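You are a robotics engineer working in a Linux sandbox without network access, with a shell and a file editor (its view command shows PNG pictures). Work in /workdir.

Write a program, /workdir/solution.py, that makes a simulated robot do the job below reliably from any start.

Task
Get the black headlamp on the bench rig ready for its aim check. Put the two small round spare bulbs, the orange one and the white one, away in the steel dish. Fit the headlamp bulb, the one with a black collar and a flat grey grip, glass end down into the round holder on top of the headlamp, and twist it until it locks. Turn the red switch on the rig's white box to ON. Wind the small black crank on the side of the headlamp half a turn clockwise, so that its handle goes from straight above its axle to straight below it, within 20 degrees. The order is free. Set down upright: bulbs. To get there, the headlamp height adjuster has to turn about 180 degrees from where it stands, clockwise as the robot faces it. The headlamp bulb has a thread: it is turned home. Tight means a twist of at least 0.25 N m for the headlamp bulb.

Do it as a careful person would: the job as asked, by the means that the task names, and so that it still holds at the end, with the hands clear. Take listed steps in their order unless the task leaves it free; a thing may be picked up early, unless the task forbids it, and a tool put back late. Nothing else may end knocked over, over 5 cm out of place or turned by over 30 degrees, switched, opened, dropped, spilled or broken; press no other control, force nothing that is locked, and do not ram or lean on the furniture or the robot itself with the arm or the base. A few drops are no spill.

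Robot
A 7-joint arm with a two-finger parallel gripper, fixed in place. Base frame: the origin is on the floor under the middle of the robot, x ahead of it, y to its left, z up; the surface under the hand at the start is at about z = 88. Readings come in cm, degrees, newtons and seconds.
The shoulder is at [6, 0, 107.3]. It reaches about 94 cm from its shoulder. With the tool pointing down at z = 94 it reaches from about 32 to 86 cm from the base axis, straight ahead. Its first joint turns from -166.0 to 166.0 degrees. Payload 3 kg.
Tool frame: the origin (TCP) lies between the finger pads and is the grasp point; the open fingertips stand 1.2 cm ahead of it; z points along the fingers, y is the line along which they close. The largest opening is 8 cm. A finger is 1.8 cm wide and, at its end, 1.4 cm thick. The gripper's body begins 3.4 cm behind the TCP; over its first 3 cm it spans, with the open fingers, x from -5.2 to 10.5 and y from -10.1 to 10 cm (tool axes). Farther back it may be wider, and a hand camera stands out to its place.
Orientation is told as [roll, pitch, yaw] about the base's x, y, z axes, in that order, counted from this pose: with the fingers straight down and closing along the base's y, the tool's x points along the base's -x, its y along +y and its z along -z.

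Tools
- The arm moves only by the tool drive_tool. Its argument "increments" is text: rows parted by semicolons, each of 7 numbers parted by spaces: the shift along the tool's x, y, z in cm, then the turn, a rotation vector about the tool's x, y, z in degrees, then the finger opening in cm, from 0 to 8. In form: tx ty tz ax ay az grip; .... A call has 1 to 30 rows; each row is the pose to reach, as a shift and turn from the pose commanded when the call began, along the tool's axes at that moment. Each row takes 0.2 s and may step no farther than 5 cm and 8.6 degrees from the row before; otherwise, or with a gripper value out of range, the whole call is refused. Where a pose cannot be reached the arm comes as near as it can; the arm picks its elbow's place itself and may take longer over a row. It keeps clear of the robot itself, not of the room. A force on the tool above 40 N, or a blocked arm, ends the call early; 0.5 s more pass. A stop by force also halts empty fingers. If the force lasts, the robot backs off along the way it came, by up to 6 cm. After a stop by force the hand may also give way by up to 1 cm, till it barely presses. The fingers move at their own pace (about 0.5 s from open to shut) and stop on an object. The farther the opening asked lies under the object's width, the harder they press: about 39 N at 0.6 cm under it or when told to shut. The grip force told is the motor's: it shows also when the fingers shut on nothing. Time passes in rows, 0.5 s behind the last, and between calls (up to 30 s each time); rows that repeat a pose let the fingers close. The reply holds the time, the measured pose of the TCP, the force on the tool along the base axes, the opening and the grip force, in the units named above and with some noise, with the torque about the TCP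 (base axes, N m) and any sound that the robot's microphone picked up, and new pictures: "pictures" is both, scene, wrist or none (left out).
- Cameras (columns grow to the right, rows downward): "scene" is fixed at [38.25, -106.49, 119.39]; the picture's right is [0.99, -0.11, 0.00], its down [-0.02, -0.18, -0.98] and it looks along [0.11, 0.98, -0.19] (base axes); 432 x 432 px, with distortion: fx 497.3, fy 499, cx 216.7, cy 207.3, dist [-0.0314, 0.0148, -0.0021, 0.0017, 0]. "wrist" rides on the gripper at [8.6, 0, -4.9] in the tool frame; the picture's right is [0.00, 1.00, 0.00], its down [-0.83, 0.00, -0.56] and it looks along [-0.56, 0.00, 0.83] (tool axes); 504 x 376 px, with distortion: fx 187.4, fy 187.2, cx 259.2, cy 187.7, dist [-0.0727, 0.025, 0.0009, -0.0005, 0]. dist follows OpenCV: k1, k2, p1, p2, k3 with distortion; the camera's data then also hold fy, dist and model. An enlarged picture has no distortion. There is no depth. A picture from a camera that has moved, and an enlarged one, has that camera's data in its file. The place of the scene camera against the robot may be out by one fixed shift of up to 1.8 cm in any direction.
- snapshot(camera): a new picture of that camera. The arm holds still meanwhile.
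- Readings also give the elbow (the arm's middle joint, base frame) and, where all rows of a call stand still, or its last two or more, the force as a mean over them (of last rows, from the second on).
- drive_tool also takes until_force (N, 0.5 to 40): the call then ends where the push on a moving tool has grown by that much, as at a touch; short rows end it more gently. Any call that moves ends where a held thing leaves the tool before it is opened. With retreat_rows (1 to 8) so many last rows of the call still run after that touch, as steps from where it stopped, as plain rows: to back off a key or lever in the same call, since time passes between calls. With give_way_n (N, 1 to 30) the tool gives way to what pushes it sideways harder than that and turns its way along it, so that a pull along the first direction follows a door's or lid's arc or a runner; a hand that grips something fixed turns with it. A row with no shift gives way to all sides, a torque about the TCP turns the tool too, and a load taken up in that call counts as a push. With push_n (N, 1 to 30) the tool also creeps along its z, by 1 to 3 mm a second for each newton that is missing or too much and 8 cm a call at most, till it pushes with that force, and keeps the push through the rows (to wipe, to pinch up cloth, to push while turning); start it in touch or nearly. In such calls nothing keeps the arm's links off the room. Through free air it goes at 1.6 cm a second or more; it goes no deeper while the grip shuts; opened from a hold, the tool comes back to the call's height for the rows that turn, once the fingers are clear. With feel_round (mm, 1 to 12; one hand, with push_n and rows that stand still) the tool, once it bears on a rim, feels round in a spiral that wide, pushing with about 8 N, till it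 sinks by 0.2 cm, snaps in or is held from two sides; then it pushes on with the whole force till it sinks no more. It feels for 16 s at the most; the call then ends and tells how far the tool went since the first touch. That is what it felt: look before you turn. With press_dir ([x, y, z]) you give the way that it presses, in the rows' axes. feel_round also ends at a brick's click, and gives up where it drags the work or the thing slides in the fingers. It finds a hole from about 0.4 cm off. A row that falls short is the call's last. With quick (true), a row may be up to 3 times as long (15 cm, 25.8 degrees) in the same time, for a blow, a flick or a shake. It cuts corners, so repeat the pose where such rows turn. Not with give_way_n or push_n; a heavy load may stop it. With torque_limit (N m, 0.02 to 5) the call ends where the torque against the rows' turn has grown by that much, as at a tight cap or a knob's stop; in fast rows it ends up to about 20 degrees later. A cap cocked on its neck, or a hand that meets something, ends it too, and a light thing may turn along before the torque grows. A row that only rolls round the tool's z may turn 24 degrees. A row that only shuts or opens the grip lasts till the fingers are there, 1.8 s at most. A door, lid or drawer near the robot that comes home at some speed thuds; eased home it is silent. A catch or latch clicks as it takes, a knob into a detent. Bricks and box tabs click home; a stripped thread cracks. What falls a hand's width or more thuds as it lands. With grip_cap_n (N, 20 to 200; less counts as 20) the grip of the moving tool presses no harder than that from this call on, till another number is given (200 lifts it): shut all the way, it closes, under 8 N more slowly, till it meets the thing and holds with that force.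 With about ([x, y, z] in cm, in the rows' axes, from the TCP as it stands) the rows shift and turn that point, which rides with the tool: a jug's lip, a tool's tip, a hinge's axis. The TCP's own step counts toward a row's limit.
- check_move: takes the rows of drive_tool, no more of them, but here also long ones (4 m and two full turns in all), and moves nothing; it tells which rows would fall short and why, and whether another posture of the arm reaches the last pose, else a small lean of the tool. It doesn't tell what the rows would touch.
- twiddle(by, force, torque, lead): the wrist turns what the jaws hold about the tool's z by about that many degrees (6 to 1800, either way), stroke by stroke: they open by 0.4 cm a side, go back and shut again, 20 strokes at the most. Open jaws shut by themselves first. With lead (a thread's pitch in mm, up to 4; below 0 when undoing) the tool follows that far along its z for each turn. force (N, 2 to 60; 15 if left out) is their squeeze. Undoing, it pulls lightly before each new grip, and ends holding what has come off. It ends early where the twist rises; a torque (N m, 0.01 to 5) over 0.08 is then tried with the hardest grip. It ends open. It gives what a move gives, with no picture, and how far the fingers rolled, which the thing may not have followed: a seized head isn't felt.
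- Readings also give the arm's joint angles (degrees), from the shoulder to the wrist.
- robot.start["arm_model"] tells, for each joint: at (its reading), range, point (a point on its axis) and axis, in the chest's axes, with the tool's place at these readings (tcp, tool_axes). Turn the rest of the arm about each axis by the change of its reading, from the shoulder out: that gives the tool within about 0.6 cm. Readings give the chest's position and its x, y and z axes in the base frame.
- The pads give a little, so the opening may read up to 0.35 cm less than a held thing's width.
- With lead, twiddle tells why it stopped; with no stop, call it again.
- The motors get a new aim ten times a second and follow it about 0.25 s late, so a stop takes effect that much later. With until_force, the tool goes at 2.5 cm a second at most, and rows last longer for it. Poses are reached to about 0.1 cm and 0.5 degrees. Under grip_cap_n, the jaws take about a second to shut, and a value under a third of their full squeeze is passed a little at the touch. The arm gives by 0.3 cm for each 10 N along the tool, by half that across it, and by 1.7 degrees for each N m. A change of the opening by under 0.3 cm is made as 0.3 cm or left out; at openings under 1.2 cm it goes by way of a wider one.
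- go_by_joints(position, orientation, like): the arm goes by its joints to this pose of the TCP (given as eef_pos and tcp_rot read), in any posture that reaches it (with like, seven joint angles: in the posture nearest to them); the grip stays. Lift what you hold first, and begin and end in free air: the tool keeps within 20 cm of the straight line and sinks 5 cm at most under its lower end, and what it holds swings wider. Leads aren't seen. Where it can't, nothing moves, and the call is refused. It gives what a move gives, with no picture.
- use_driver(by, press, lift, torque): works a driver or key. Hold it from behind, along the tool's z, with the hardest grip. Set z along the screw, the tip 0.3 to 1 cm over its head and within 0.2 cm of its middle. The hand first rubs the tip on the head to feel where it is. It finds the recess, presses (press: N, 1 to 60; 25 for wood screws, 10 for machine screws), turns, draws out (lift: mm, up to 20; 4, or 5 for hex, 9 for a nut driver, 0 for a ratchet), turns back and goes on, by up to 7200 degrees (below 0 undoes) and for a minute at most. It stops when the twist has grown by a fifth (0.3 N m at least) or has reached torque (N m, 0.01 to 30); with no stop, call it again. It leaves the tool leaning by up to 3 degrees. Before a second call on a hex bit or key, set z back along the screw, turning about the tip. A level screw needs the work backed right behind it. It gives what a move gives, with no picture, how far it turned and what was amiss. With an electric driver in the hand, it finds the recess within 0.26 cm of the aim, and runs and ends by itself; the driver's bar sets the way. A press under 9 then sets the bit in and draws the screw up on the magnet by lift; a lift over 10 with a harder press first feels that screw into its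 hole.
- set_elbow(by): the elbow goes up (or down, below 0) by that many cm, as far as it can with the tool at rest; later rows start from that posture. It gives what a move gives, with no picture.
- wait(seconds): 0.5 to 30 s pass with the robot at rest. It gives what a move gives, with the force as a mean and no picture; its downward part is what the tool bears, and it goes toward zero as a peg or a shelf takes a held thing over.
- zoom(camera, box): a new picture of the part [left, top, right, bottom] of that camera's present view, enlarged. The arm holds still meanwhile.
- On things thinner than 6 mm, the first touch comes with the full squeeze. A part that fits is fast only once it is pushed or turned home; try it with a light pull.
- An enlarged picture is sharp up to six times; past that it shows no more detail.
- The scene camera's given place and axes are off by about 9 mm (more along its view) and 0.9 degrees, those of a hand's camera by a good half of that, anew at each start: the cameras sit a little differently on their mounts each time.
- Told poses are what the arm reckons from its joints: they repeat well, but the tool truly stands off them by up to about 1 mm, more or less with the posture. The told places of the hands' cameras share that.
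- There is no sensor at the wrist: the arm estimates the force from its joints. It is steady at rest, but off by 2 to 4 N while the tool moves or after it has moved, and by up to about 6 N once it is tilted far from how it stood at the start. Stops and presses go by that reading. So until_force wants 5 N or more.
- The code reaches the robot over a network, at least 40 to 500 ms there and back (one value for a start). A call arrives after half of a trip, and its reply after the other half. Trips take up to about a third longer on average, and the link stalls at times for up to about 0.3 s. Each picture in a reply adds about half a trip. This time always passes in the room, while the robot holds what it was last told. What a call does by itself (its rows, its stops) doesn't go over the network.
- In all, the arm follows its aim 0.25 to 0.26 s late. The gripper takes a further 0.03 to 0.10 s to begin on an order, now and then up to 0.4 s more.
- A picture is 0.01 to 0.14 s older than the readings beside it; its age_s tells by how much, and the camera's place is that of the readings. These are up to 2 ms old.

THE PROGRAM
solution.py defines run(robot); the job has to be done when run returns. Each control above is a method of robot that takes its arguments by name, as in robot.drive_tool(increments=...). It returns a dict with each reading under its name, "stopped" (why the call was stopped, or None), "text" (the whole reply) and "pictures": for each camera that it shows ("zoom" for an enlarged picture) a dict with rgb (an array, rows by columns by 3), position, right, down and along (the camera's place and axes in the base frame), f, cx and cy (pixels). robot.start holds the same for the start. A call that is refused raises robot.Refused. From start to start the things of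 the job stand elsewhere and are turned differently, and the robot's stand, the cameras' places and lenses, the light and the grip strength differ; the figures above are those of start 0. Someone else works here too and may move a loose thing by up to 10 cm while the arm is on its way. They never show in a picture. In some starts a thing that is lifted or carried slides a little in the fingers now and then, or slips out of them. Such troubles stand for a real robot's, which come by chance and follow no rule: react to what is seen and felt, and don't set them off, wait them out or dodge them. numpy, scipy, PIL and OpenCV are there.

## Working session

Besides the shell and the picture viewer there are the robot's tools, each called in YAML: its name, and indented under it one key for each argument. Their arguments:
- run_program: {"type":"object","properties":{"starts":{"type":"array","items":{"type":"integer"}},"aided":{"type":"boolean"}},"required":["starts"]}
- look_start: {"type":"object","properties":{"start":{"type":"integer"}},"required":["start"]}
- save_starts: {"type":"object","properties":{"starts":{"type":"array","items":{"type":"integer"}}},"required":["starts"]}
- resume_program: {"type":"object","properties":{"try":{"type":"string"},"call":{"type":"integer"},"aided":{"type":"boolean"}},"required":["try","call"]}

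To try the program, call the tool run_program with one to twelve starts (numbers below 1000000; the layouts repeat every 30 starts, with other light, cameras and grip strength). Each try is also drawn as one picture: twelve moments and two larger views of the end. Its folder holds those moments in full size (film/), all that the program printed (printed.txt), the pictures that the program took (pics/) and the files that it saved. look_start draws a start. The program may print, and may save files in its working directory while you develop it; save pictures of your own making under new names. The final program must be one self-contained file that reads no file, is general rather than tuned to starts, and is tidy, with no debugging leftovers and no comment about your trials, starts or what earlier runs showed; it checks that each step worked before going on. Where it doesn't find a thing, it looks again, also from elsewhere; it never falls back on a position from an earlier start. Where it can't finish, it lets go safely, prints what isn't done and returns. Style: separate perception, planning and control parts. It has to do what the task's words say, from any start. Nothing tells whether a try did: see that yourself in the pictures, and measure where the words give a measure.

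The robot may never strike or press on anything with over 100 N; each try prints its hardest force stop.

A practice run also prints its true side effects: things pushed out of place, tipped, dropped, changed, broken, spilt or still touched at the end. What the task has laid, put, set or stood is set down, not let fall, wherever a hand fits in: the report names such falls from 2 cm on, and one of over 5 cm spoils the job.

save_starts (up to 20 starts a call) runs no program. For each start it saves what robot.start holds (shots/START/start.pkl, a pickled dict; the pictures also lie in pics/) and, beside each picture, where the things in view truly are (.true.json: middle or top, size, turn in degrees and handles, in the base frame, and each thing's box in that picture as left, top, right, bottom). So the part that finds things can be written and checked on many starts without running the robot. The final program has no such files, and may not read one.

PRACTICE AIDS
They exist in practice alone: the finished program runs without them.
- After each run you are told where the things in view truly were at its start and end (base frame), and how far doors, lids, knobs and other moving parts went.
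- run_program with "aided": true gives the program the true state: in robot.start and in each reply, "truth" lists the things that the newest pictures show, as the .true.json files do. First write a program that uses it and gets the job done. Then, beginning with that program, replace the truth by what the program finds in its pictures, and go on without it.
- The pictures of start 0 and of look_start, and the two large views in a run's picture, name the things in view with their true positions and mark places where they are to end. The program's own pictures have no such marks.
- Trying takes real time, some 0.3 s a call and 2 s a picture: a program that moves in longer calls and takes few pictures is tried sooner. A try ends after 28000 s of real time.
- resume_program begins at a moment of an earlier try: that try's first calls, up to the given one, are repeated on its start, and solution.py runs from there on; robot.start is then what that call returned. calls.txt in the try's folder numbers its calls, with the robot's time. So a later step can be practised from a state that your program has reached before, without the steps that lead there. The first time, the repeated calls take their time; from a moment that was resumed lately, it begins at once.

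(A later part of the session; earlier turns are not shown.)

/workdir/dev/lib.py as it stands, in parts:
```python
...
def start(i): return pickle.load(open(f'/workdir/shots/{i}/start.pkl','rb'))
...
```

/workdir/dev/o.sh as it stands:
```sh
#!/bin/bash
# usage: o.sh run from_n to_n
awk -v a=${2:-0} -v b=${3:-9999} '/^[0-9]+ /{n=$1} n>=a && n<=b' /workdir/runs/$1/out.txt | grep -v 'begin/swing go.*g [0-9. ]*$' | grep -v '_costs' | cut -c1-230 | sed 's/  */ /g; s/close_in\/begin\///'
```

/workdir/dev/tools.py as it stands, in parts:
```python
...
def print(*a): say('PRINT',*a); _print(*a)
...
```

```bash
cd /workdir && cat src/62_pilot.py src/64_scout.py src/44_moves.py
```

```text
class Pilot:
    """Takes the hand through free air to where a manoeuvre begins."""

    STRIDE = 30.0

    def __init__(self, driver, planner):
        self.driver, self.planner = driver, planner

    def begin(self, manoeuvres, purpose):
        """Chooses a manoeuvre, and goes to its stage in the posture from which it can be done."""
        driver, planner = self.driver, self.planner
        manoeuvre = planner.choose(manoeuvres)
        if manoeuvre is None:
            raise Cramped(f"the hand has no room to {purpose}")
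        route = planner.route(driver.joints, manoeuvre.joints, max(driver.opening, driver.gap), driver.load)
        if route is None:
            planner.snags.append(manoeuvre.stage)
            raise Failed(f"there is no clear way to {purpose}")
        stops = [joints for a, b in itertools.pairwise(route)
                 for joints in np.linspace(a, b, int(joint_distance(a, b) / self.STRIDE) + 2)[1:]]
        for joints in stops[:-1]:
            self.swing(joints, planner.arm.chain(joints)[0])
        self.swing(manoeuvre.joints, manoeuvre.stage)
        return manoeuvre

    def swing(self, joints, goal):
        links = self.planner.arm.link_spheres
        self.driver.swing(joints, goal)
        if np.abs(links(self.driver.joints) - links(joints)).max() > 5:
            raise Failed("the arm took another posture than it was asked to")

def find_bearings(driver):
    """Looks out from high up till the rig is seen; tells roughly where it stands."""
    views = [driver.lens]
    for pose in lookouts(driver.pose):
        if driver.move(pose):
            views.append(driver.look())
        if len(views) > 3:
            rig, quality = find_rig(views)
            if quality > 0.39:
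                return rig
    raise Failed("the rig was not found")


class Scout:
    """Moves the hand camera about, and keeps the model of the room up to date."""

    def __init__(self, pilot):
        self.pilot, self.driver, self.room = pilot, pilot.driver, pilot.planner.room
        self.surveys = 0

    def go(self, station):
        self.pilot.begin(stations(self.room.rig, station, max(self.driver.gap, self.driver.opening)), "look")

    def survey(self, tour=SURVEY):
        """Pictures from a tour of stations, and from somewhat other places each time."""
        aside = (0, 6, -6)[self.surveys % 3]
        self.surveys += tour is SURVEY
        views = []
        for place, azimuth, lean in tour:
            with contextlib.suppress(Failed):
                self.go((place + aside * Y, azimuth, lean))
                views.append(self.driver.look())
        return views or [self.driver.look()]

    def set_up(self):
        """Calibrates the camera, measures the rig and finds the loose things."""
        driver, room, views = self.driver, self.room, []
        for _ in range(3):
            latest = self.survey()
            views = views[-4:] + latest
            if calibrate_mount(views, room.rig) < 40:
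                continue
            driver.mount = views[0].mount
            room.set_rig(find_rig(views)[0])
            holder = [self.close_up(station, HOLDER_TOP * Z, 4.0) for station in (OVER_CRANK, OVER_HOLDER)]
            rig = measure_rig(room.rig, [self.close_up(BEFORE_SWITCH, SWITCH_AXLE, 6.0)], holder)
            if rig is not None:
                room.set_rig(rig)
                for name in (*SPARES, "dish", "headlamp bulb"):
                    self.note(name, find(name, latest, room))
                return
        raise Failed("the rig could not be measured")

    def close_up(self, station, point, radius):
        self.go(station)
        return self.driver.enlarge(self.room.rig(point), radius)

    def note(self, name, sightings):
        """Puts the first of the sightings of a thing into the model; tells whether there is one."""
        for form in forms(name):
            self.room.remove(form)
        if sightings:
            self.room.put(sightings[0].name, sightings[0].pose)
        return bool(sightings)

    def close_look(self, guess):
        corners = guess.pose(np.vstack([part.corners for part in KINDS[guess.name].parts]))
        middle = corners.mean(0)
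        view = self.driver.enlarge(middle, np.linalg.norm(corners - middle, axis=1).max() + 1.5)
        return recognise(guess, [view], self.room)

    def glance(self, name):
        """Looks for a thing from where the hand is: first at its last place, then all round."""
        room = self.room
        seen = [self.close_look(Sighting(form, room.things[form])) for form in forms(name) if form in room.things]
        if not any(sighting and sighting.quality > SURE_FIT for sighting in seen):
            seen += map(self.close_look, find(name, [self.driver.look()], room))
        return self.note(name, best_first(filter(None, seen)))

    def look_down(self, name, place):
        with contextlib.suppress(Failed):
            self.go(station_over(self.room.rig, place))
        return self.glance(name)

    def search(self, name):
        """Finds a thing anew: from over the place where it last was, else on the whole bench."""
        if name in self.room.last_places and self.look_down(name, self.room.last_places[name]):
            return
        for tour in (SURVEY, OUTSKIRTS):
            for sighting in find(name, self.survey(tour), self.room):
                self.note(name, [sighting])
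                if self.look_down(name, sighting.pose.p):
                    return
        raise Failed(f"the {name} was not found")

    def locate(self, name):
        """The form in which a thing lies about; it is searched for if that is not known."""
        if self.room.things.keys().isdisjoint(forms(name)):
            self.search(name)
        return next(form for form in forms(name) if form in self.room.things)

    def bulb_in_hand(self, held):
        """How the headlamp bulb now sits in the fingers, or None."""
        driver = self.driver
        return held_bulb(driver.enlarge((driver.pose @ held)(3 * Z), 4.5, in_hand=True), driver.pose, held)

    def read_angle(self, what, station, part, axle, angles):
        """How far a part stands turned about its axle; it is looked at from up to three places."""
        place, azimuth, lean = station
        reach = np.linalg.norm(part.corners, axis=1).max()
        for aside in (0, 4, -4):
            view = self.close_up((place + aside * Y, azimuth, lean), axle - 3 * X, max(reach - 3, 5))
            angle = axle_angle([view], part, self.room.rig @ Pose(axle), angles)
            if angle is not None:
                return angle
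        raise Failed(f"the {what} could not be made out")

    def switch_angle(self):
        return self.read_angle("switch", BEFORE_SWITCH, POINTER, SWITCH_AXLE, (SWITCH_OFF, -15, 15, SWITCH_ON))

    def crank_angle(self):
        room = self.room
        angle = self.read_angle("crank", OVER_CRANK, HANDLE, CRANK_AXLE, room.crank + np.arange(-30, 31, 15))
        room.set_crank(room.crank + wrap(angle - room.crank))
        return room.crank

# ---- The manoeuvres of the job -------------------------------------------------------

def by_cost(options, cost):
    return sorted(((cost(*option), *option) for option in itertools.product(*options)))


def ways_out(rig, pose, rise):
    """Costs and pairs of poses, the nearer first, by which to leave a place low on the bench."""
    back, out = -pose.R[:, 2], -rig.R[:, 0]
    yield 0.0, pose.shifted(3 * back), pose.shifted(rise * back / back[2])
    yield 0.2, pose.shifted(3 * Z), pose.shifted(rise * Z)
    yield 0.4, pose.shifted(2.7 * Z), pose.shifted(rise * Z + 7 * out)


def spare_flip_costs(planner, name):
    """What it costs to lay a spare bulb in the dish, when it is taken from one end or the other."""
    releases = {flip: planner.choose(spare_releases(planner, name, tool_pose(0.3 * Z, flip).inv(),
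                                                    planner.room.things["dish"])) for flip in (0, 180)}
    return {flip: release.cost / 2 if release else 10.0 for flip, release in releases.items()}


def spare_grasps(planner, name, flip_costs, bulb):
    """Ways to take a spare bulb across its globe."""
    opening, touches = 2 * GLOBE_RADIUS + 1.5, ("bench", name)
    options = by_cost(
        [flip_costs, range(-36, 37, 9), range(-36, 37, 9), range(-12, 13, 4)],
        lambda flip, skew, lean, side: flip_costs[flip] + (skew / 14) ** 2 + (lean / 18) ** 2 + (side / 9) ** 2)
    grasps = []
    for _, flip, skew, lean, side in options:
        pose = tool_pose(bulb.p, heading(bulb.R[:, 0]) + skew + flip, lean)
        pose = pose.turned(pose.R[:, 0], side)
        rise = bulb.p[2] - GLOBE_RADIUS + 0.3 - lowest(placed(finger_spheres(opening), [pose]))[0]
        grasps.append(pose.shifted(rise * pose.R[:, 2] / pose.R[2, 2]))
    roomy = planner.hand_clearance(grasps, opening, touches) > planner.LEAST_CLEARANCE + 0.1
    deep = np.array([grasp.inv()(bulb.p)[2] < 0.95 for grasp in grasps])
    for (cost, *_), grasp in itertools.compress(zip(options, grasps), roomy & deep):
        for extra, near, stage in ways_out(planner.room.rig, grasp, 8.0):
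            yield Manoeuvre(stage, [Leg([near, grasp], opening, touches)], cost + extra)


def rise_over(spheres, others):
    """How far each set of spheres has to rise to rest on the others."""
    apart = spheres[..., None, :] - others
    reach = (spheres[..., None, 3] + others[:, 3]) ** 2 - apart[..., 0] ** 2 - apart[..., 1] ** 2
    return np.where(reach > 0, np.sqrt(np.abs(reach)) - apart[..., 2], -5.0).max((-1, -2))


def rakes(planner, name, bulb):
    """Ways to draw a lying bulb out of a corner, with a fingertip of the open hand hooked behind it."""
    rig, body, touches = planner.room.rig, carried(name, bulb), ("bench", name)
    out, across, radius = -rig.R[:, 0], rig.R[:, 1], KINDS[name].rest_height
    drawn = placed(body, [Pose(-pull * out) for pull in np.linspace(0.4, 2.4, 6)]).reshape(-1, 4)

    def hooks(tries):
        """Poses in which a fingertip has come down on the bulb or on the bench."""
        poses = [rig @ tool_pose(rig.inv()(bulb.p) + (x, y, 0), azimuth, lean) @ Pose(R=turn(X, side))
                 for x, y, azimuth, lean, side in tries]
        fingers = placed(finger_spheres(8), poses)
        rises = np.maximum(rise_over(fingers, body), bulb.p[2] - radius + 0.3 - lowest(fingers))
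        return [pose.shifted(rise * Z) for pose, rise in zip(poses, rises)]

    def bites(poses):
        """How deep the fingertip's way cuts into the bulb; with too little, the bulb turns over."""
        fingers = placed(finger_spheres(8), poses)[:, :, None]
        apart = np.linalg.norm(fingers[..., :3] - drawn[:, :3], axis=-1)
        return (fingers[..., 3] + drawn[:, 3] - apart).max((1, 2))

    def merit(tries):
        poses = hooks(tries)
        spare = planner.hand_clearance(poses, 8, touches) - planner.LEAST_CLEARANCE - 0.1
        tips = np.array([pose(Z - 4 * np.sign(pose.R[:, 1] @ out) * Y) for pose in poses])
        off_middle = np.abs((tips - body[:, :3].mean(0)) @ across)
        askew = np.array([pose.R[:, 1] @ across for pose in poses]) ** 2
        return (np.interp(bites(poses), (-5, 0.32, 0.8), (-25, 0.6, 0.9)) - 0.25 * off_middle - 0.5 * askew
                + np.minimum(10 * spare, 0.4 * np.minimum(spare, 0.8)))

    guesses = list(itertools.product((-5, -4, -3), (-1.5, 0, 1.5), range(-90, 121, 15), (0, 12, 24), (-8, 0, 8)))
    hook, = hooks([climb(merit, guesses, (0.8, 0.8, 10, 6, 5), 14, 240, 0.8)[0]])
    above = hook.shifted((bulb.p[2] + radius + 1.8 - hook.p[2]) * Z)
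    for cost, pull in enumerate((12, 8, 5, 3) if bites([hook])[0] > 0.25 else ()):
        end = hook.shifted(pull * out)
        yield Manoeuvre(above.shifted(7 * out + 5 * Z),
                        [Leg([above.shifted(4 * out), above], 8, touches),
                         Leg([hook, end], 8, touches), Leg([end.shifted(4 * Z)], 8, touches)], cost)


def spare_releases(planner, name, held, dish):
    """Ways to lay a spare bulb's globe on the dish's floor, with room left for the other bulb."""
    room, load, width = planner.room, carried(name, held), 2 * GLOBE_RADIUS
    first = not any(map(room.is_put_away, SPARES))
    options = by_cost([(2.9, 2.4, 1.7), range(0, 360, 30), range(0, 360, 45), (0, 0.5, 1)],
                      lambda out, bearing, skew, righted: first * (5 * (2.9 - out) + 2 * (skew != 180)) + 2 * righted)
    front, tools = np.vstack([finger_spheres(width + 1), load[:1]]), []
    for _, out, bearing, skew, righted in options:
        tool = dish @ upright(turn(Z, bearing) @ (out, 0, 0), bearing + skew) @ Pose(1.1 * X) @ held.inv()
        tool = tool.toward(tool_pose(tool.p, heading(tool.R[:, 1]) - 90), righted) if righted else tool
        tools.append(tool.shifted((BENCH_Z + DISH_FLOOR + 0.1 - lowest(placed(front, [tool]))[0]) * Z))
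    gaps = planner.hand_clearance(tools, width + 1, ("bench",), load)
    for k in np.argsort([option[0] + planner.strain(gap) for option, gap in zip(options, gaps)])[:100]:
        stage = tools[k].shifted((room.floor() + 0.3 - BENCH_Z - DISH_FLOOR) * Z)
        yield Manoeuvre(stage, [Leg([tools[k]], width, ("bench",), load), Leg([stage], width + 1, ("bench",))],
                        options[k][0] + planner.strain(gaps[k]))


def rest_poses(name):
    """Costs and poses in which to leave a thing; the fallen bulb is stood up, else laid handy for that."""
    lying = [(0, upright(KINDS[name].rest_height * Z, yaw)) for yaw in range(0, 360, 45)]
    if name != "fallen bulb":
        return lying
    return ([(0, upright(np.zeros(3), yaw) @ LAID.inv()) for yaw in range(0, 360, 45)]
            + [(10, pose) for _, pose in lying[2::4]])


def bench_rests(room, name, held):
    """Ways to set a held thing down on a free part of the bench."""
    width, load, rests = KINDS[name].grip_width, carried(name, held), rest_poses(name)
    options = by_cost([(-28, -33, -38), range(-20, 31, 5), range(len(rests))],
                      lambda x, y, k: ((x + 33) / 8) ** 2 + ((y - 5) / 15) ** 2 + rests[k][0])
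    for cost, x, y, k in options:
        place = room.rig @ Pose((x, y, BENCH_Z)) @ rests[k][1]
        if room.clearance(np.array([[*place.p, 4.0]]), ("bench",)) > 0 and not room.in_dish(place.p):
            tool = place @ held.inv()
            stage = tool.shifted((room.floor() + 0.3 - BENCH_Z) * Z)
            yield Manoeuvre(stage, [Leg([tool], width, ("bench",), load), Leg([stage], width + 2, ("bench",))], cost)


def collar_grasps(rig, bulb):
    """Ways to take the fallen bulb by its collar; best from the end with the grip, to stand it up."""
    def cost(slant, flip, side):
        handy = slant < 45 and not flip
        return (((slant - 39) / 8) ** 2 if handy else 12 + ((slant - 90) / 30) ** 2) + (side / 12) ** 2

    options = by_cost([(35, 39, 42, 50, 60, 75, 90, 105, 120), (0, 180), range(-20, 21, 10)], cost)
    for base, slant, flip, side in options:
        grasp = bulb @ tool_pose(np.zeros(3), 180, 90 - slant, 180 + flip).turned(X, side) @ Pose(-0.7 * Z)
        for extra, near, stage in ways_out(rig, grasp, 8.0):
            yield Manoeuvre(stage, [Leg([near, grasp], 2 * COLLAR_RADIUS + 1.6, moves=("fallen bulb",))], base + extra)


def bulb_grip(lean):
    """The tool's pose on the headlamp bulb's flat grip, in that bulb's frame."""
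    tip = 1.2 * np.cos(np.radians(lean)) + 0.9 * np.sin(np.radians(lean))
    return tool_pose((COLLAR_Z[1] + 0.3 + tip) * Z, 0, lean)


def squared(held):
    """The headlamp bulb's pose in the tool frame once the jaws have set its grip between them."""
    pose = held.turned(held.R[:, 2], wrap(heading(held.R[1]) - 90, 180))
    return Pose(pose.p * (X + Z), pose.R)


def bulb_fittings(rig, held):
    """Ways to lower the headlamp bulb into its holder, to twist it and to let it go."""
    load, touches = carried("headlamp bulb", held), ("holder", "headlamp", "headlamp bulb")
    for cost, azimuth in by_cost([range(26, 75, 3)], lambda azimuth: ((azimuth - 50) / 40) ** 2):
        seated = rig @ upright(SEAT_Z * Z, azimuth + 90 - heading(held.R[1])) @ held.inv()
        twist = [seated.turned(Z, -angle, rig.p) for angle in np.linspace(0, MOST_TWIST, 9)]
        yield Manoeuvre(seated.shifted((HOLDER_TOP + 2 - SEAT_Z) * Z),
                        [Leg(twist, TAB_THICKNESS, touches, load),
                         Leg([twist[-1].shifted(4 * Z)], TAB_THICKNESS + 2.4, touches)], cost)


def bulb_lean_costs(planner):
    """The leans of the hand at which the headlamp bulb can be fitted, and what each costs."""
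    fittings = {lean: planner.choose(bulb_fittings(planner.room.rig, bulb_grip(lean).inv()))
                for lean in (20, 28, 35, 42, 48)}
    return {lean: fitting.cost + (lean / 25) ** 2 for lean, fitting in fittings.items() if fitting}


def bulb_grasps(lean_costs, bulb):
    """Ways to take the standing headlamp bulb at one of the leans; the jaws turn it square."""
    options = by_cost([lean_costs, (0, 180), (0, -8, 8, -16, 16)],
                      lambda lean, flip, skew: lean_costs[lean] + (skew / 8) ** 2)
    for cost, lean, flip, skew in options:
        grasp = bulb @ upright(np.zeros(3), flip + skew) @ bulb_grip(lean)
        yield Manoeuvre(grasp.shifted(7 * Z), [Leg([grasp], TAB_THICKNESS + 2.8, ("headlamp bulb",))], cost)


def switch_turns(rig, angle):
    """Ways to take the switch's bar and turn it to ON; the jaws may begin to turn it as they shut."""
    options = by_cost([range(5, 66, 10), (0.7, 1.1, 0.3), (-16.5, -16.9), (0, 10)],
                      lambda lean, up, x, lead: ((lean - 35) / 15) ** 2 + (up - 0.7) ** 2 - 2 * (x + 16.5) + lead / 10)
    for cost, lean, up, x, lead in options:
        square = tool_pose(x * X + SWITCH_AXLE * (Y + Z) + up * Z, 0, lean)
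        arc = [rig @ square.turned(X, roll, SWITCH_AXLE)
               for roll in np.linspace(angle + lead, SWITCH_ON + 3, 10)]
        stage, away = (pose @ Pose(-5 * Z) for pose in (arc[0], arc[-1]))
        yield Manoeuvre(stage, [Leg(arc[:1], 4.0, ("switch",)), Leg(arc, SWITCH_THICKNESS, ("switch",)),
                                Leg([away], 4.0, ("switch",))], cost)


def crank_strokes(rig, angle, swing):
    """Ways to take the crank's handle and wind it on by a swing, rolling with it."""
    options = by_cost([range(15, 76, 10), range(-30, 31, 10)],
                      lambda lean, offset: ((lean - 45) / 20) ** 2 + (offset / 15) ** 2)
    opening = 2 * HANDLE_RADIUS + 2.4
    for cost, lean, offset in options:
        grip = tool_pose(crank_handle(angle, -20.0), 0, lean).turned(X, offset - swing / 2)
        arc = [rig @ grip.turned(X, part, CRANK_AXLE) for part in np.linspace(0, swing, 13)]
        stage, away = (pose @ Pose(-5.5 * Z) for pose in (arc[0], arc[-1]))
        yield Manoeuvre(stage, [Leg(arc[:1], opening, ("handle",)), Leg(arc, 2 * HANDLE_RADIUS, moves=("handle",)),
                                Leg([away], opening, moves=("handle",))], cost)


# Places (rig frame), azimuths and leans from which the hand camera looks.
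SURVEY = (((-38, -8, 124), 0, 10), ((-38, -28, 112), 55, 0), ((-36, -14, 106), 85, 15),
          ((-36, -8, 112), 0, -22), ((-36, 2, 108), 0, 22), ((-38, 22, 112), -60, 0),
          ((-38, 8, 106), -95, 15), ((-34, 16, 122), 0, -5))
OUTSKIRTS = (((-38, 38, 116), 0, 0), ((-38, 56, 118), 30, 0), ((-24, 12, 112), 0, 10),
             ((-24, -18, 112), 0, 10), ((-36, -38, 112), 0, 0), ((-36, -56, 114), -30, 0))
OVER_CRANK = ((-16, 0, 120), 0, 15)
OVER_HOLDER = ((-8, -10, 118), 45, 20)
BEFORE_SWITCH = ((-24, -34, 104), 0, 35)


def lookouts(start):
    """High poses to look out from, ever farther to both sides of where the hand began."""
    for aside in (0, -40, 0, 40, 80, 40, 0, -40, -80):
        bearing = np.clip(heading(start.p) + aside, -100, 90)
        yield tool_pose(turn(Z, bearing) @ (48, 0, 131), bearing, 28)


def station_over(rig, point):
    """A station from which the hand camera looks down on a point."""
    x, y, _ = rig.inv()(point)
    return (min(x, -29) + 1, y, 104), 0, 0


def stations(rig, station, opening):
    """A pose to look from, and stand-ins for it near by."""
    pose = rig @ tool_pose(*station)
    options = [(0, 4, -4, 8, -8), (0, 4, 9), (0, -25, 25, -50, 50)]
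    for cost, x, z, yaw in by_cost(options, lambda x, z, yaw: (x * x + z * z) / 30 + (yaw / 25) ** 2):
        yield Manoeuvre(pose.turned(Z, yaw).shifted(rig.R @ (x, 0, z)), [Leg([], opening)], cost)
```

```bash
cd /workdir && cat src/00_head.py src/10_model.py src/42_plan.py
```

```text
"""Gets the headlamp on the bench rig ready for its aim check.

Lengths are in cm, angles in degrees and forces in N. The rig frame has its origin on the
floor under the bulb holder, x into the bench, y to the left and z up.
"""
import contextlib
import functools
import itertools
from dataclasses import dataclass, field, replace

import cv2
import numpy as np
from scipy.optimize import least_squares
from scipy.sparse.csgraph import dijkstra
from scipy.spatial.transform import Rotation

X, Y, Z = np.eye(3)


class Failed(Exception):
    """A step did not work."""


class Cramped(Failed):
    """The hand has no room for a step."""


# ======================================================================================
# Geometry
# ======================================================================================

def unit(v):
    v = np.asarray(v, float)
    return v / np.linalg.norm(v, axis=-1, keepdims=True)


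def turn(axis, degrees):
    """Rotation matrix about an axis."""
    return Rotation.from_rotvec(np.radians(degrees) * unit(axis)).as_matrix()


def rotvec(matrix):
    """Rotation vector of a rotation matrix, in degrees."""
    return np.degrees(Rotation.from_matrix(matrix).as_rotvec())


def from_rotvec(degrees):
    return Rotation.from_rotvec(np.radians(degrees)).as_matrix()


def wrap(degrees, period=360.0):
    return (degrees + period / 2) % period - period / 2


def heading(v):
    return np.degrees(np.arctan2(v[1], v[0]))


class Pose:
    """A rigid transform: place p and axes R."""

    def __init__(self, p=(0, 0, 0), R=np.eye(3)):
        self.p, self.R = np.array(p, float), np.array(R, float)

    def __call__(self, points):
        return np.asarray(points, float) @ self.R.T + self.p

    def __matmul__(self, other):
        return Pose(self(other.p), self.R @ other.R)

    def inv(self):
        return Pose(-self.R.T @ self.p, self.R.T)

    def shifted(self, by):
        return Pose(self.p + by, self.R)

    def turned(self, axis, degrees, about=None):
        about = self.p if about is None else np.asarray(about, float)
        R = turn(axis, degrees)
        return Pose(about + R @ (self.p - about), R @ self.R)

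    def nudged(self, six):
        """Shifted and turned by a small amount along and about its own axes."""
        return self @ Pose(six[:3], from_rotvec(six[3:6]))

    def toward(self, other, share):
        return Pose(self.p + share * (other.p - self.p),
                    self.R @ from_rotvec(share * rotvec(self.R.T @ other.R)))

    def gap_to(self, other):
        return np.linalg.norm(other.p - self.p), np.linalg.norm(rotvec(self.R.T @ other.R))

    def is_near(self, other, distance, angle):
        return bool(np.all(np.less(self.gap_to(other), (distance, angle))))


def upright(p, yaw=0.0):
    return Pose(p, turn(Z, yaw))


FINGERS_DOWN = np.diag([-1.0, 1.0, -1.0])


def tool_pose(p, azimuth, lean=0.0, roll=0.0):
    """Fingers down, then leant forward to the azimuth; at roll 0 the camera trails."""
    return Pose(p, turn(Z, azimuth) @ turn(Y, -lean) @ FINGERS_DOWN @ turn(Z, roll))


def subdivide(poses, step, swing):
    """The poses after the first on the straight ways between the given ones."""
    rows = []
    for a, b in zip(poses, poses[1:]):
        distance, angle = a.gap_to(b)
        count = int(np.ceil(max(distance / step, angle / swing, 1)))
        rows += [a.toward(b, (k + 1) / count) for k in range(count)]
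    return rows



# ======================================================================================
# What the things look like (rig frame)
# ======================================================================================

BENCH_Z = 88.0
BENCH_X = (-48.0, -17.0)
BENCH_Y = (-48.0, 48.0)

LABEL_X, LABEL_Y, LABEL_Z = -14.1, (-37.88, -30.12), (93.05, 99.95)
SWITCH_AXLE = np.array([-14.1, -34.0, 96.0])
SWITCH_OFF, SWITCH_ON = -45.0, 45.0
SWITCH_FRONT_X, SWITCH_THICKNESS = -16.6, 1.06

CRANK_AXLE = np.array([-12.1, -1.0, 99.0])
CRANK_RADIUS, HANDLE_RADIUS, HANDLE_X = 3.8, 1.06, (-22.1, -14.3)

HOLDER_TOP, HOLDER_BORE, HOLDER_RADIUS = 107.7, 1.7, 2.4
SEAT_Z, MOST_TWIST = 105.3, 98.0

# The headlamp bulb's frame: origin at its foot, z up to the grip, y across the flat grip.
CAGE_RADIUS, COLLAR_RADIUS, COLLAR_Z = 1.31, 1.96, (2.56, 3.72)
TAB_HALF_WIDTH, TAB_THICKNESS, TAB_TOP = 1.68, 1.2, 6.33

GLOBE_RADIUS, SPARE_DROOP = 1.22, 8.0
DISH_RADIUS, DISH_BORE, DISH_HEIGHT, DISH_FLOOR = 7.4, 6.2, 4.2, 1.4


@dataclass
class Part:
    """A convex piece of a thing, and the tone in which it stands out from its ground."""
    corners: np.ndarray
    tone: str
    weight: float = 1.0
    solid: bool = True


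def lathe(profile, frame=Pose(), sides=24):
    """The corners of a body of revolution about z; the profile holds (z, radius) pairs."""
    angles = np.linspace(0, 2 * np.pi, sides, endpoint=False)
    return frame([(r * np.cos(a), r * np.sin(a), z) for z, r in profile for a in angles])


def block(*spans):
    return np.array(list(itertools.product(*spans)), float)


def disc(radius, low, high, chamfer):
    return lathe([(low, radius - chamfer), (low + chamfer, radius),
                  (high - chamfer, radius), (high, radius - chamfer)], sides=32)


def chamfered(corners, chamfer):
    inward = chamfer * np.sign(corners.mean(0) - corners)
    return np.vstack([corners + inward * (1 - axis) for axis in (X, Y, Z)])


LABEL = Part(block([0], np.subtract(LABEL_Y, SWITCH_AXLE[1]), np.subtract(LABEL_Z, SWITCH_AXLE[2])), "warm")
POINTER = Part(lathe([(LABEL_X - SWITCH_FRONT_X, 0.22)], Pose(1.45 * Z, turn(Y, -90))), "cool")
HOLDER = [Part(lathe([(0, HOLDER_BORE)]), "dark"), Part(lathe([(0, HOLDER_RADIUS)]), "any", 0.5, False)]
HANDLE = Part(lathe([(CRANK_AXLE[0] - x, HANDLE_RADIUS) for x in (HANDLE_X[0], -15.5)],
                    Pose(CRANK_RADIUS * Z, turn(Y, -90))), "any")
CAGE_RING = Part(disc(CAGE_RADIUS, 0.05, 0.29, 0.07), "any", solid=False)
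COLLAR = Part(disc(COLLAR_RADIUS, *COLLAR_Z, 0.15), "dark")
TAB = Part(chamfered(block((-TAB_HALF_WIDTH, TAB_HALF_WIDTH), (-TAB_THICKNESS / 2, TAB_THICKNESS / 2),
                           (COLLAR_Z[1], TAB_TOP)), 0.3), "any", 0.5)


@dataclass
class Tube:
    """A cylinder that stands on the origin of a frame; its bore, if any, widens by `flare`."""
    frame: Pose
    radius: float
    length: float
    bore: float = 0.0
    flare: float = 0.0


@dataclass
class Kind:
    """A loose thing.

    It is spotted by its marks, (tone, points), at any of the yaws, and measured by the outline
    of its parts, at any of the rolls and with some play about its axes. The hull stands for it
    on the bench, and the spheres do so in the hand.
    """
    parts: list
    marks: list
    yaws: range
    hull: Tube
    spheres: np.ndarray = None
    grip_width: float = 0.0
    rest_height: float = 0.0
    warmth: tuple = (-0.5, 0.5)
    rolls: tuple = (0,)
    play: tuple = (0, 0, 12)


def spare_kind(tone, globe_mark, warmth):
    """A lying spare bulb: origin in the middle of its globe, x from its base to the globe."""
    axis = Pose(R=turn(Y, 90 - SPARE_DROOP))
    pear = lathe(((1.2, 0.3), (0.85, 0.9), (0.3, 1.2), (-0.3, 1.2), (-1.85, 0.72)), axis)
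    base = lathe(((-1.85, 0.73), (-3.55, 0.73)), axis)
    return Kind(
        [Part(pear, tone), Part(base, "warm")],
        [(globe_mark, block((-0.5, 0.5), (-0.5, 0.5), [0])), ("warm", axis(block([0], [0], (-2.4, -3.1))))],
        range(0, 360, 20), Tube(axis @ Pose(-3.55 * Z), GLOBE_RADIUS, 4.75),
        np.array([(*axis(z * Z), radius) for z, radius in ((0, GLOBE_RADIUS), (-1.5, 0.9), (-3.0, 0.8))]),
        2 * GLOBE_RADIUS, GLOBE_RADIUS, warmth)


# The headlamp bulb's frame in that of the fallen one, whose origin is the middle of its collar.
LAID = Pose(-np.mean(COLLAR_Z) * X, turn(Y, 90))

KINDS = {
    "orange bulb": spare_kind("warm", "amber", (0.55, np.inf)),
    "white bulb": spare_kind("any", "pale", (-0.5, 0.45)),
    "dish": Kind(
        [Part(lathe([(DISH_HEIGHT, DISH_RADIUS)], sides=48), "any", solid=False),
         Part(lathe([(DISH_FLOOR - 0.1, DISH_BORE)], sides=48), "any", 0.5, solid=False)],
        [("edge", lathe([(DISH_HEIGHT, DISH_RADIUS)]))],
        range(1), Tube(Pose(), DISH_RADIUS, DISH_HEIGHT, DISH_BORE, 0.6), warmth=(-np.inf, np.inf), play=(0, 0, 0)),
    "headlamp bulb": Kind(
        [COLLAR, TAB],
        [("dark", lathe([(3.3, 1.6)], sides=10)), ("light", block((-1, 0, 1), [0], (5.0, 5.8)))],
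        range(0, 180, 30), Tube(Pose(), COLLAR_RADIUS, TAB_TOP),
        np.array([(0, 0, 1.3, CAGE_RADIUS), (0, 0, 3.2, COLLAR_RADIUS)]), TAB_THICKNESS),
    "fallen bulb": Kind(
        [replace(part, corners=LAID(part.corners)) for part in (COLLAR, TAB, CAGE_RING)],
        [("dark", block([0], np.linspace(-1.5, 1.5, 5), [1])), ("edge", block((-3, -2, 3), (-1.2, 0, 1.2), [0]))],
        range(0, 360, 20), Tube(LAID, COLLAR_RADIUS, TAB_TOP),
        np.array([(-2, 0, 0, CAGE_RADIUS), (0, 0, 0, COLLAR_RADIUS), (2, 0, 0, TAB_HALF_WIDTH)]),
        2 * COLLAR_RADIUS, COLLAR_RADIUS, rolls=(0, 45, 90, 135), play=(0, 10, 12)),
}
SPARES = ("orange bulb", "white bulb")
BULB_FORMS = ("headlamp bulb", "fallen bulb")


def forms(name):
    """The kinds as which a thing may turn up."""
    return BULB_FORMS if name in BULB_FORMS else (name,)


# Opposite corners of the boxes that stand fast.
FIXTURES = {
    "bench": ((-48.5, -200, 0), (10, 200, BENCH_Z)),
    "wall": ((9, -200, 0), (40, 200, 300)),
    "rig plate": ((-16.1, -41.5, 80), (10, 11, 89.9)),
    "white box": ((-14.2, -41, 90), (4, -27, 108.5)),
    "headlamp": ((-12, -11, 92.3), (6, 7, 105)),
    "headlamp lens": ((-10.5, -12.8, 93.5), (4.5, -10, 104)),
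    "headlamp stand": ((-8, -6, 80), (3, 4.5, 93)),
    "blue plate": ((-20, 19, 80), (10, 100, 90.4)),
    "blue box": ((-19, 19, 90), (6, 50, 118)),
    "blue controls": ((-22.3, 21, 93.5), (-18, 50, 110.5)),
    "belt drive": ((-27, 42, 88), (10, 100, 114)),
    "load tester": ((-16, -200, 80), (10, -56.5, 112)),
    "cables": ((-42, -200, 80), (-12, -50.5, 90)),
}


# ---- Choosing among manoeuvres, and the way to them ----------------------------------

@dataclass
class Leg:
    """Poses to go through: the opening, what fingers and load may touch, and what moves along."""
    poses: list
    opening: float
    touches: tuple = ()
    load: np.ndarray = field(default_factory=lambda: NO_LOAD)
    moves: tuple = ()


@dataclass
class Manoeuvre:
    """Legs that begin at a stage in free air."""
    stage: Pose
    legs: list
    cost: float = 0.0
    joints: np.ndarray = None
    clearance: float = 0.0

    def moved(self, in_room=Pose(), in_hand=Pose()):
        """The same manoeuvre after its object has moved in the room or in the hand."""
        legs = [replace(leg, poses=[in_room @ pose @ in_hand.inv() for pose in leg.poses]) for leg in self.legs]
        return replace(self, stage=in_room @ self.stage @ in_hand.inv(), legs=legs)


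def joint_distance(a, b):
    """Degrees between postures; the wrist's joints count less, as they move less."""
    return np.linalg.norm((a - b) * (1, 1, 0.8, 0.8, 0.5, 0.5, 0.35), axis=-1)


def shortest_path(nodes, is_open):
    """The postures on the shortest open way from the first node to the second, or None."""
    lengths = joint_distance(nodes, nodes[:, None]) + 15
    while True:
        following = dijkstra(lengths, indices=1, return_predecessors=True)[1]
        path = [0]
        while following[path[-1]] >= 0:
            path.append(following[path[-1]])
        shut = next((link for link in itertools.pairwise(path) if not is_open(*sorted(link))), None)
        if shut is None:
            return list(nodes[path]) if len(path) > 1 else None
        lengths[shut] = lengths[shut[::-1]] = np.inf


class Planner:
    """Tries motions on a model of the arm and the room; it shuns the stages in `snags`."""

    LEAST_CLEARANCE, GOOD_CLEARANCE, TRAVEL_CLEARANCE = 0.3, 1.5, 2.5
    LEAST_MARGIN, GOOD_MARGIN = 4.0, 18.0
    GOOD_AGILITY = 0.14

    def __init__(self, arm, room):
        self.arm, self.room = arm, room
        self.snags, self.random = [], np.random.default_rng(0)

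    def hand_clearance(self, poses, opening, touches=(), load=NO_LOAD, moves=()):
        """The clearance of the hand and its load at each pose."""
        front = np.vstack([finger_spheres(opening), load])
        return np.minimum(self.room.clearance(placed(HAND, poses), moves),
                          self.room.clearance(placed(front, poses), touches + moves))

    def link_clearance(self, track):
        return self.room.clearance(np.array([self.arm.link_spheres(q) for q in track])).min()

    def strain(self, clearance, margin=np.inf, agility=np.inf):
        """The cost of coming near things, joint limits or singular postures."""
        if clearance < self.LEAST_CLEARANCE or margin < self.LEAST_MARGIN:
            return np.inf
        return (4 * max(self.GOOD_CLEARANCE - clearance, 0) ** 2
                + (max(self.GOOD_MARGIN - margin, 0) / 8) ** 2
                + (max(self.GOOD_AGILITY - agility, 0) / 0.05) ** 2)

    def sweep(self, manoeuvre):
        """The poses along a manoeuvre, and the hand's least clearance there."""
        poses, clearance = [manoeuvre.stage], np.inf
        for leg in manoeuvre.legs:
            more = subdivide([poses[-1], *leg.poses], 1.5, 8.0)
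            gaps = self.hand_clearance([poses[-1], *more], leg.opening, leg.touches, leg.load, leg.moves)
            poses, clearance = poses + more, min(clearance, gaps.min())
        return poses, clearance

    def arm_strain(self, joints, poses):
        track = self.arm.track(joints, [*poses[:-1:2], poses[-1]])
        if track is None:
            return np.inf
        return self.strain(self.link_clearance(track) - 0.3, min(map(self.arm.margin, track)),
                           min(map(self.arm.agility, track)))

    def posture(self, poses):
        """The best joints to begin these poses with, and their strain."""
        best, least = None, np.inf
        plain = self.arm.plain_posture(poses[0])
        for rank, joints in enumerate([] if plain is None else self.arm.swivels(plain, poses[0])):
            if least <= 0.2 * rank:
                break
            strain = 0.2 * rank + self.arm_strain(joints, poses)
            if strain < least:
                best, least = joints, strain
        return best, least

    def choose(self, manoeuvres, patience=20):
        """The manoeuvre of least cost and strain; they have to come by rising cost."""
        best, least, rated = None, np.inf, []

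        def settle(bound):
            nonlocal best, least, patience
            rated.sort(key=lambda entry: entry[0])
            while rated and rated[0][0] <= bound and rated[0][0] < least - 0.2 and patience > 0:
                cost, manoeuvre, poses = rated.pop(0)
                manoeuvre.joints, strain = self.posture(poses)
                patience -= 1 if best else 0.25
                if cost + strain < least:
                    best, least = manoeuvre, cost + strain

        for manoeuvre in manoeuvres:
            if manoeuvre.cost >= least - 0.2 or patience <= 0:
                break
            if any(manoeuvre.stage.is_near(stage, 0.5, 4) for stage in self.snags):
                continue
            poses, manoeuvre.clearance = self.sweep(manoeuvre)
            rated.append((manoeuvre.cost + self.strain(manoeuvre.clearance), manoeuvre, poses))
            settle(manoeuvre.cost + 0.5)
        settle(1e3)
        return best and replace(best, cost=least)

    def detours(self, joints):
        """Postures near these joints: with the elbow swung, or the hand drawn back or raised."""
        pose, out = self.arm.chain(joints)[0], -self.room.rig.R[:, 0]
        yield from itertools.islice(self.arm.swivels(joints, pose, 7), 1, None)
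        for way, length in itertools.product((-pose.R[:, 2], Z, out, unit(Z + out)), (6, 16)):
            track = self.arm.track(joints, subdivide([pose, pose.shifted(length * way)], 6, 10))
            if track:
                yield track[-1]

    def hubs(self):
        """Postures with the hand high over the bench."""
        for y, z, lean in itertools.product((-25, 0, 20), (112, 128), (0, 25)):
            joints = self.arm.plain_posture(self.room.rig @ tool_pose((-34, y, z), 0, lean))
            if joints is not None:
                yield joints

    def strays(self, first, last):
        """Postures picked at random round the way from one to the other, with the hand over the bench."""
        between = first + self.random.random((1000, 1)) * (last - first)
        for joints in between + self.random.normal(0, 30, between.shape):
            x, y, z = self.room.rig.inv()(self.arm.chain(joints)[0].p)
            if BENCH_X[0] < x < BENCH_X[1] and BENCH_Y[0] < y < BENCH_Y[1] and 105 < z < 135:
                yield joints

    def swing_test(self, first, last, opening, load):
        """A test of whether the joints can go straight from one posture to another.

        The arm has to keep well clear of things and above the loose ones, except that near
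        the first and the last posture it needs little more room than it has there.
        """
        parts = np.vstack([HAND, finger_spheres(opening), load])

        def room_at(track):
            spheres = placed(parts, [self.arm.chain(joints)[0] for joints in track])
            links = np.array([self.arm.link_spheres(joints) for joints in track])
            return spheres, np.array([self.room.clearance(spheres) - self.TRAVEL_CLEARANCE,
                                      self.room.clearance(links) - self.TRAVEL_CLEARANCE,
                                      lowest(spheres) - self.room.floor()])

        ends, at_ends = room_at([first, last])

        def is_clear(a, b):
            spheres, spare = room_at(np.linspace(a, b, int(joint_distance(a, b) / 3) + 2))
            away = np.linalg.norm(spheres[:, None] - ends, axis=-1).max(-1)
            wanted = np.minimum(at_ends[:, None] - 0.3 + 0.05 * away, 0).min(-1)
            return bool(np.all(spare >= wanted))

        return is_clear

    def route(self, first, last, opening, load):
        """Postures by which the joints can swing from the first to the last, or None."""
        is_clear, nodes = self.swing_test(first, last, opening, load), [first, last]
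        is_open = functools.cache(lambda i, j: is_clear(nodes[i], nodes[j]))
        handy = itertools.chain(self.detours(first), self.detours(last), self.hubs())
        for postures, count in (((), 0), (handy, None), (self.strays(first, last), 30)):
            usable = (q for q in postures if self.arm.margin(q) > self.LEAST_MARGIN and is_clear(q, q))
            nodes += itertools.islice(usable, count)
            path = shortest_path(np.array(nodes), is_open)
            if path is not None:
                return path
        return None
```

```bash
cd /workdir && cat > solution.py <<'EOF'
def run(robot):
    print(robot.start["text"])
EOF
sed -n 38,58p runs/034_start212/calls.txt | cut -c1-260
```

```text
38 69.3 s go_by_joints
39 70.8 s go_by_joints
40 70.9 s zoom
41 72.3 s drive_tool
42 76.0 s drive_tool
43 77.3 s drive_tool
44 79.5 s drive_tool
45 80.8 s go_by_joints
46 82.5 s go_by_joints
47 84.1 s go_by_joints
48 85.6 s go_by_joints
49 85.8 s zoom
50 87.9 s drive_tool
51 92.7 s drive_tool
52 93.7 s drive_tool
53 96.4 s drive_tool
54 98.1 s drive_tool
55 99.7 s drive_tool
56 101.4 s drive_tool
57 103.2 s drive_tool
58 104.3 s drive_tool
```

resume_program:
  try: "034_start212"
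  call: 51

```text
start 212: the program ran to its end; ended at 93 s after 0 calls; force stops 1, the hardest at 64 N; side effects: headlamp bulb is still touched; picture: runs/038_start212/film.png
truly, at the start (base frame, cm): indicator bulb middle [35.1, 29.5, 89.2], turned -45.0 degrees; steel parts dish middle [53.6, 14.4, 90.1], turned 167.0 degrees; brake light bulb middle [15.6, 45.7, 89.2], turned 135.0 degrees; headlamp bulb holder middle [61.5, 54.4, 106.4], turned 135.0 degrees; headlamp rig switch middle [74.7, 19.6, 96.0], turned to 0.0 degrees (shut 0.0, open 90.0); headlamp height adjuster middle [50.6, 42.1, 101.3], turned to -0.0 degrees (shut 0.0, open 360.0); headlamp bulb middle [42.4, 28.3, 91.1], turned -45.0 degrees
truly, at the end (base frame, cm): indicator bulb middle [35.1, 29.5, 89.2], turned -45.0 degrees; steel parts dish middle [53.6, 14.4, 90.1], turned 167.0 degrees; brake light bulb middle [15.6, 45.7, 89.2], turned 135.0 degrees; headlamp bulb holder middle [61.5, 54.4, 106.4], turned 135.0 degrees; headlamp rig switch middle [74.7, 19.6, 96.0], turned to 0.0 degrees (shut 0.0, open 90.0); headlamp height adjuster middle [50.6, 42.1, 101.3], turned to -0.0 degrees (shut 0.0, open 360.0); headlamp bulb middle [61.5, 54.4, 108.5], turned -85.0 degrees; headlamp reflector middle [66.2, 45.9, 99.0], turned to -0.0 degrees (shut 0.0, open 360.0); alternator load dial middle [29.8, 57.4, 97.0], turned to 0.0 degrees (shut 0.0, open 120.0); belt tension knob middle [23.1, 64.1, 106.0], turned to -0.0 degrees (shut 0.0, open 90.0); alternator rig switch middle [23.1, 64.1, 97.0], turned to 0.0 degrees (shut 0.0, open 90.0)
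truly, parts that move: headlamp rig switch turns from 0 (shut) to 90 (open) degrees: 0 at the start, 0 to 0 on the way, 0 at the end; headlamp height adjuster turns from 0 (shut) to 360 (open) degrees: -0 at the start, -0 to -0 on the way, -0 at the end; headlamp reflector turns from 0 (shut) to 360 (open) degrees: -0 at the start, -0 to -0 on the way, -0 at the end; battery load tester load 10 s button slides from 0 (shut) to 6 (open) mm: -0 at the start, -0 to -0 on the way, -0 at the end; pulley drawer slides from 0 (shut) to 400 (open) mm: 0 at the start, 0 to 0 on the way, 0 at the end; alternator load dial turns from 0 (shut) to 120 (open) degrees: 0 at the start, 0 to 0 on the way, 0 at the end; belt tension knob turns from 0 (shut) to 90 (open) degrees: -0 at the start, -0 to -0 on the way, -0 at the end; alternator rig switch turns from 0 (shut) to 90 (open) degrees: 0 at the start, 0 to 0 on the way, 0 at the end
time_s: 92.7
eef_pos: [61.55, 54.23, 110.81]
tcp_rot: [-0.2, -20.1, 94.8]
ft_force: [3.8, 1.6, 0.1]
ft_torque: [-0.3, 0.05, 0.16]
finger_gap: 1.18
finger_force: 34.3
joint angles: [41.5, 36.4, -1.1, 64.6, 18.1, 67.7, -59.2]
elbow: [25.11, 16.7, 127.8]
joints allow a turn about the tool's z of: [180.0, -160.0]
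chest position: [0.0, -0.0, 107.3]
chest axes: [[1.0, 0.0, 0.0], [0.0, 1.0, 0.0], [0.0, 0.0, 1.0]]
stops so far: 1, the hardest at 64 N
stopped in row 21: the force on the tool passed its limit at 64 N (the readings are from after the stop); the commanded pose is now the measured one
```

```bash
cd /workdir && ls runs/034_start212 runs/032_start73 && grep -rl "passed its limit" runs/*/out.txt runs/*/printed.txt runs/*/calls.txt 2>/dev/null | head -30; cat dev/b.sh; cat dev/mk.sh; ls dev
```

```text
runs/032_start73:
calls.txt
film
film.png
log.pkl
out.txt
pics
printed.txt
solution.py

runs/034_start212:
calls.txt
film
film.png
pics
printed.txt
solution.py
runs/007_start7/out.txt
runs/011_start0/out.txt
runs/015_start0/out.txt
runs/025_start73/out.txt
runs/038_start212/printed.txt
#!/bin/bash
# brief log: b.sh run from to
/workdir/dev/o.sh $1 $2 $3 | grep -vE 'swing go|JOINTS' | sed 's/put_away\///; s/pick_spare\///; s/fit_bulb\///; s/\([0-9]\)\.\([] ]\)/\1\2/g' | cut -c1-${4:-150}
#!/bin/bash
# build solution.py with the dev logger (+ extra files) and smoke-test it
cd /workdir; cat src/*.py dev/tools.py "$@" > solution.py
cd /tmp && python3 - <<'PY'
import pickle,runpy,ast,builtins
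src=open('/workdir/solution.py').read(); g=runpy.run_path('/workdir/solution.py')
tree=ast.parse(src); known=set(g)|set(dir(builtins))
for n in ast.walk(tree):
    if isinstance(n,ast.Name) and isinstance(n.ctx,ast.Store): known.add(n.id)
    if isinstance(n,ast.arg): known.add(n.arg)
    if isinstance(n,(ast.FunctionDef,)): known.add(n.name)
    if isinstance(n,ast.ExceptHandler): known.add(n.name)
print('unknown names:',{n.id for n in ast.walk(tree) if isinstance(n,ast.Name)}-known)
class R:
    Refused=KeyError; start=pickle.load(open('/workdir/shots/0/start.pkl','rb'))
    def __getattr__(s,n): raise KeyError('smoke')
g['run'](R())
PY
b.sh
b1.py
b2.py
base0.py
c1.py
c2.py
c3.py
c4.py
c5.py
c6.py
data.py
drop.py
e1.py
e10.py
e2.py
e3.py
e4.py
e5.py
e6.py
e7.py
e8.py
e9.py
ed.py
f1.py
fake.py
final.py
flank.py
good_033.py
h1.py
k1.py
k2.py
k3.py
k4.py
k5.py
k6.py
l1.py
l2.py
l3.py
lib.py
m1.png
m1.py
m2.png
mini.py
mk.sh
mont.py
mount0.pkl
mount1.pkl
mount13.pkl
o.sh
only.py
onlybulb.py
p1.py
par.sh
q1.py
q2.py
q3.py
q4.py
r0.py
r1.py
r2.py
r3.py
sim.py
tab.py
tab2.py
tools.py
touch.py
v1.py
v2.py
v3.py
v4.py
v5.py
v6.py
v7.py
```

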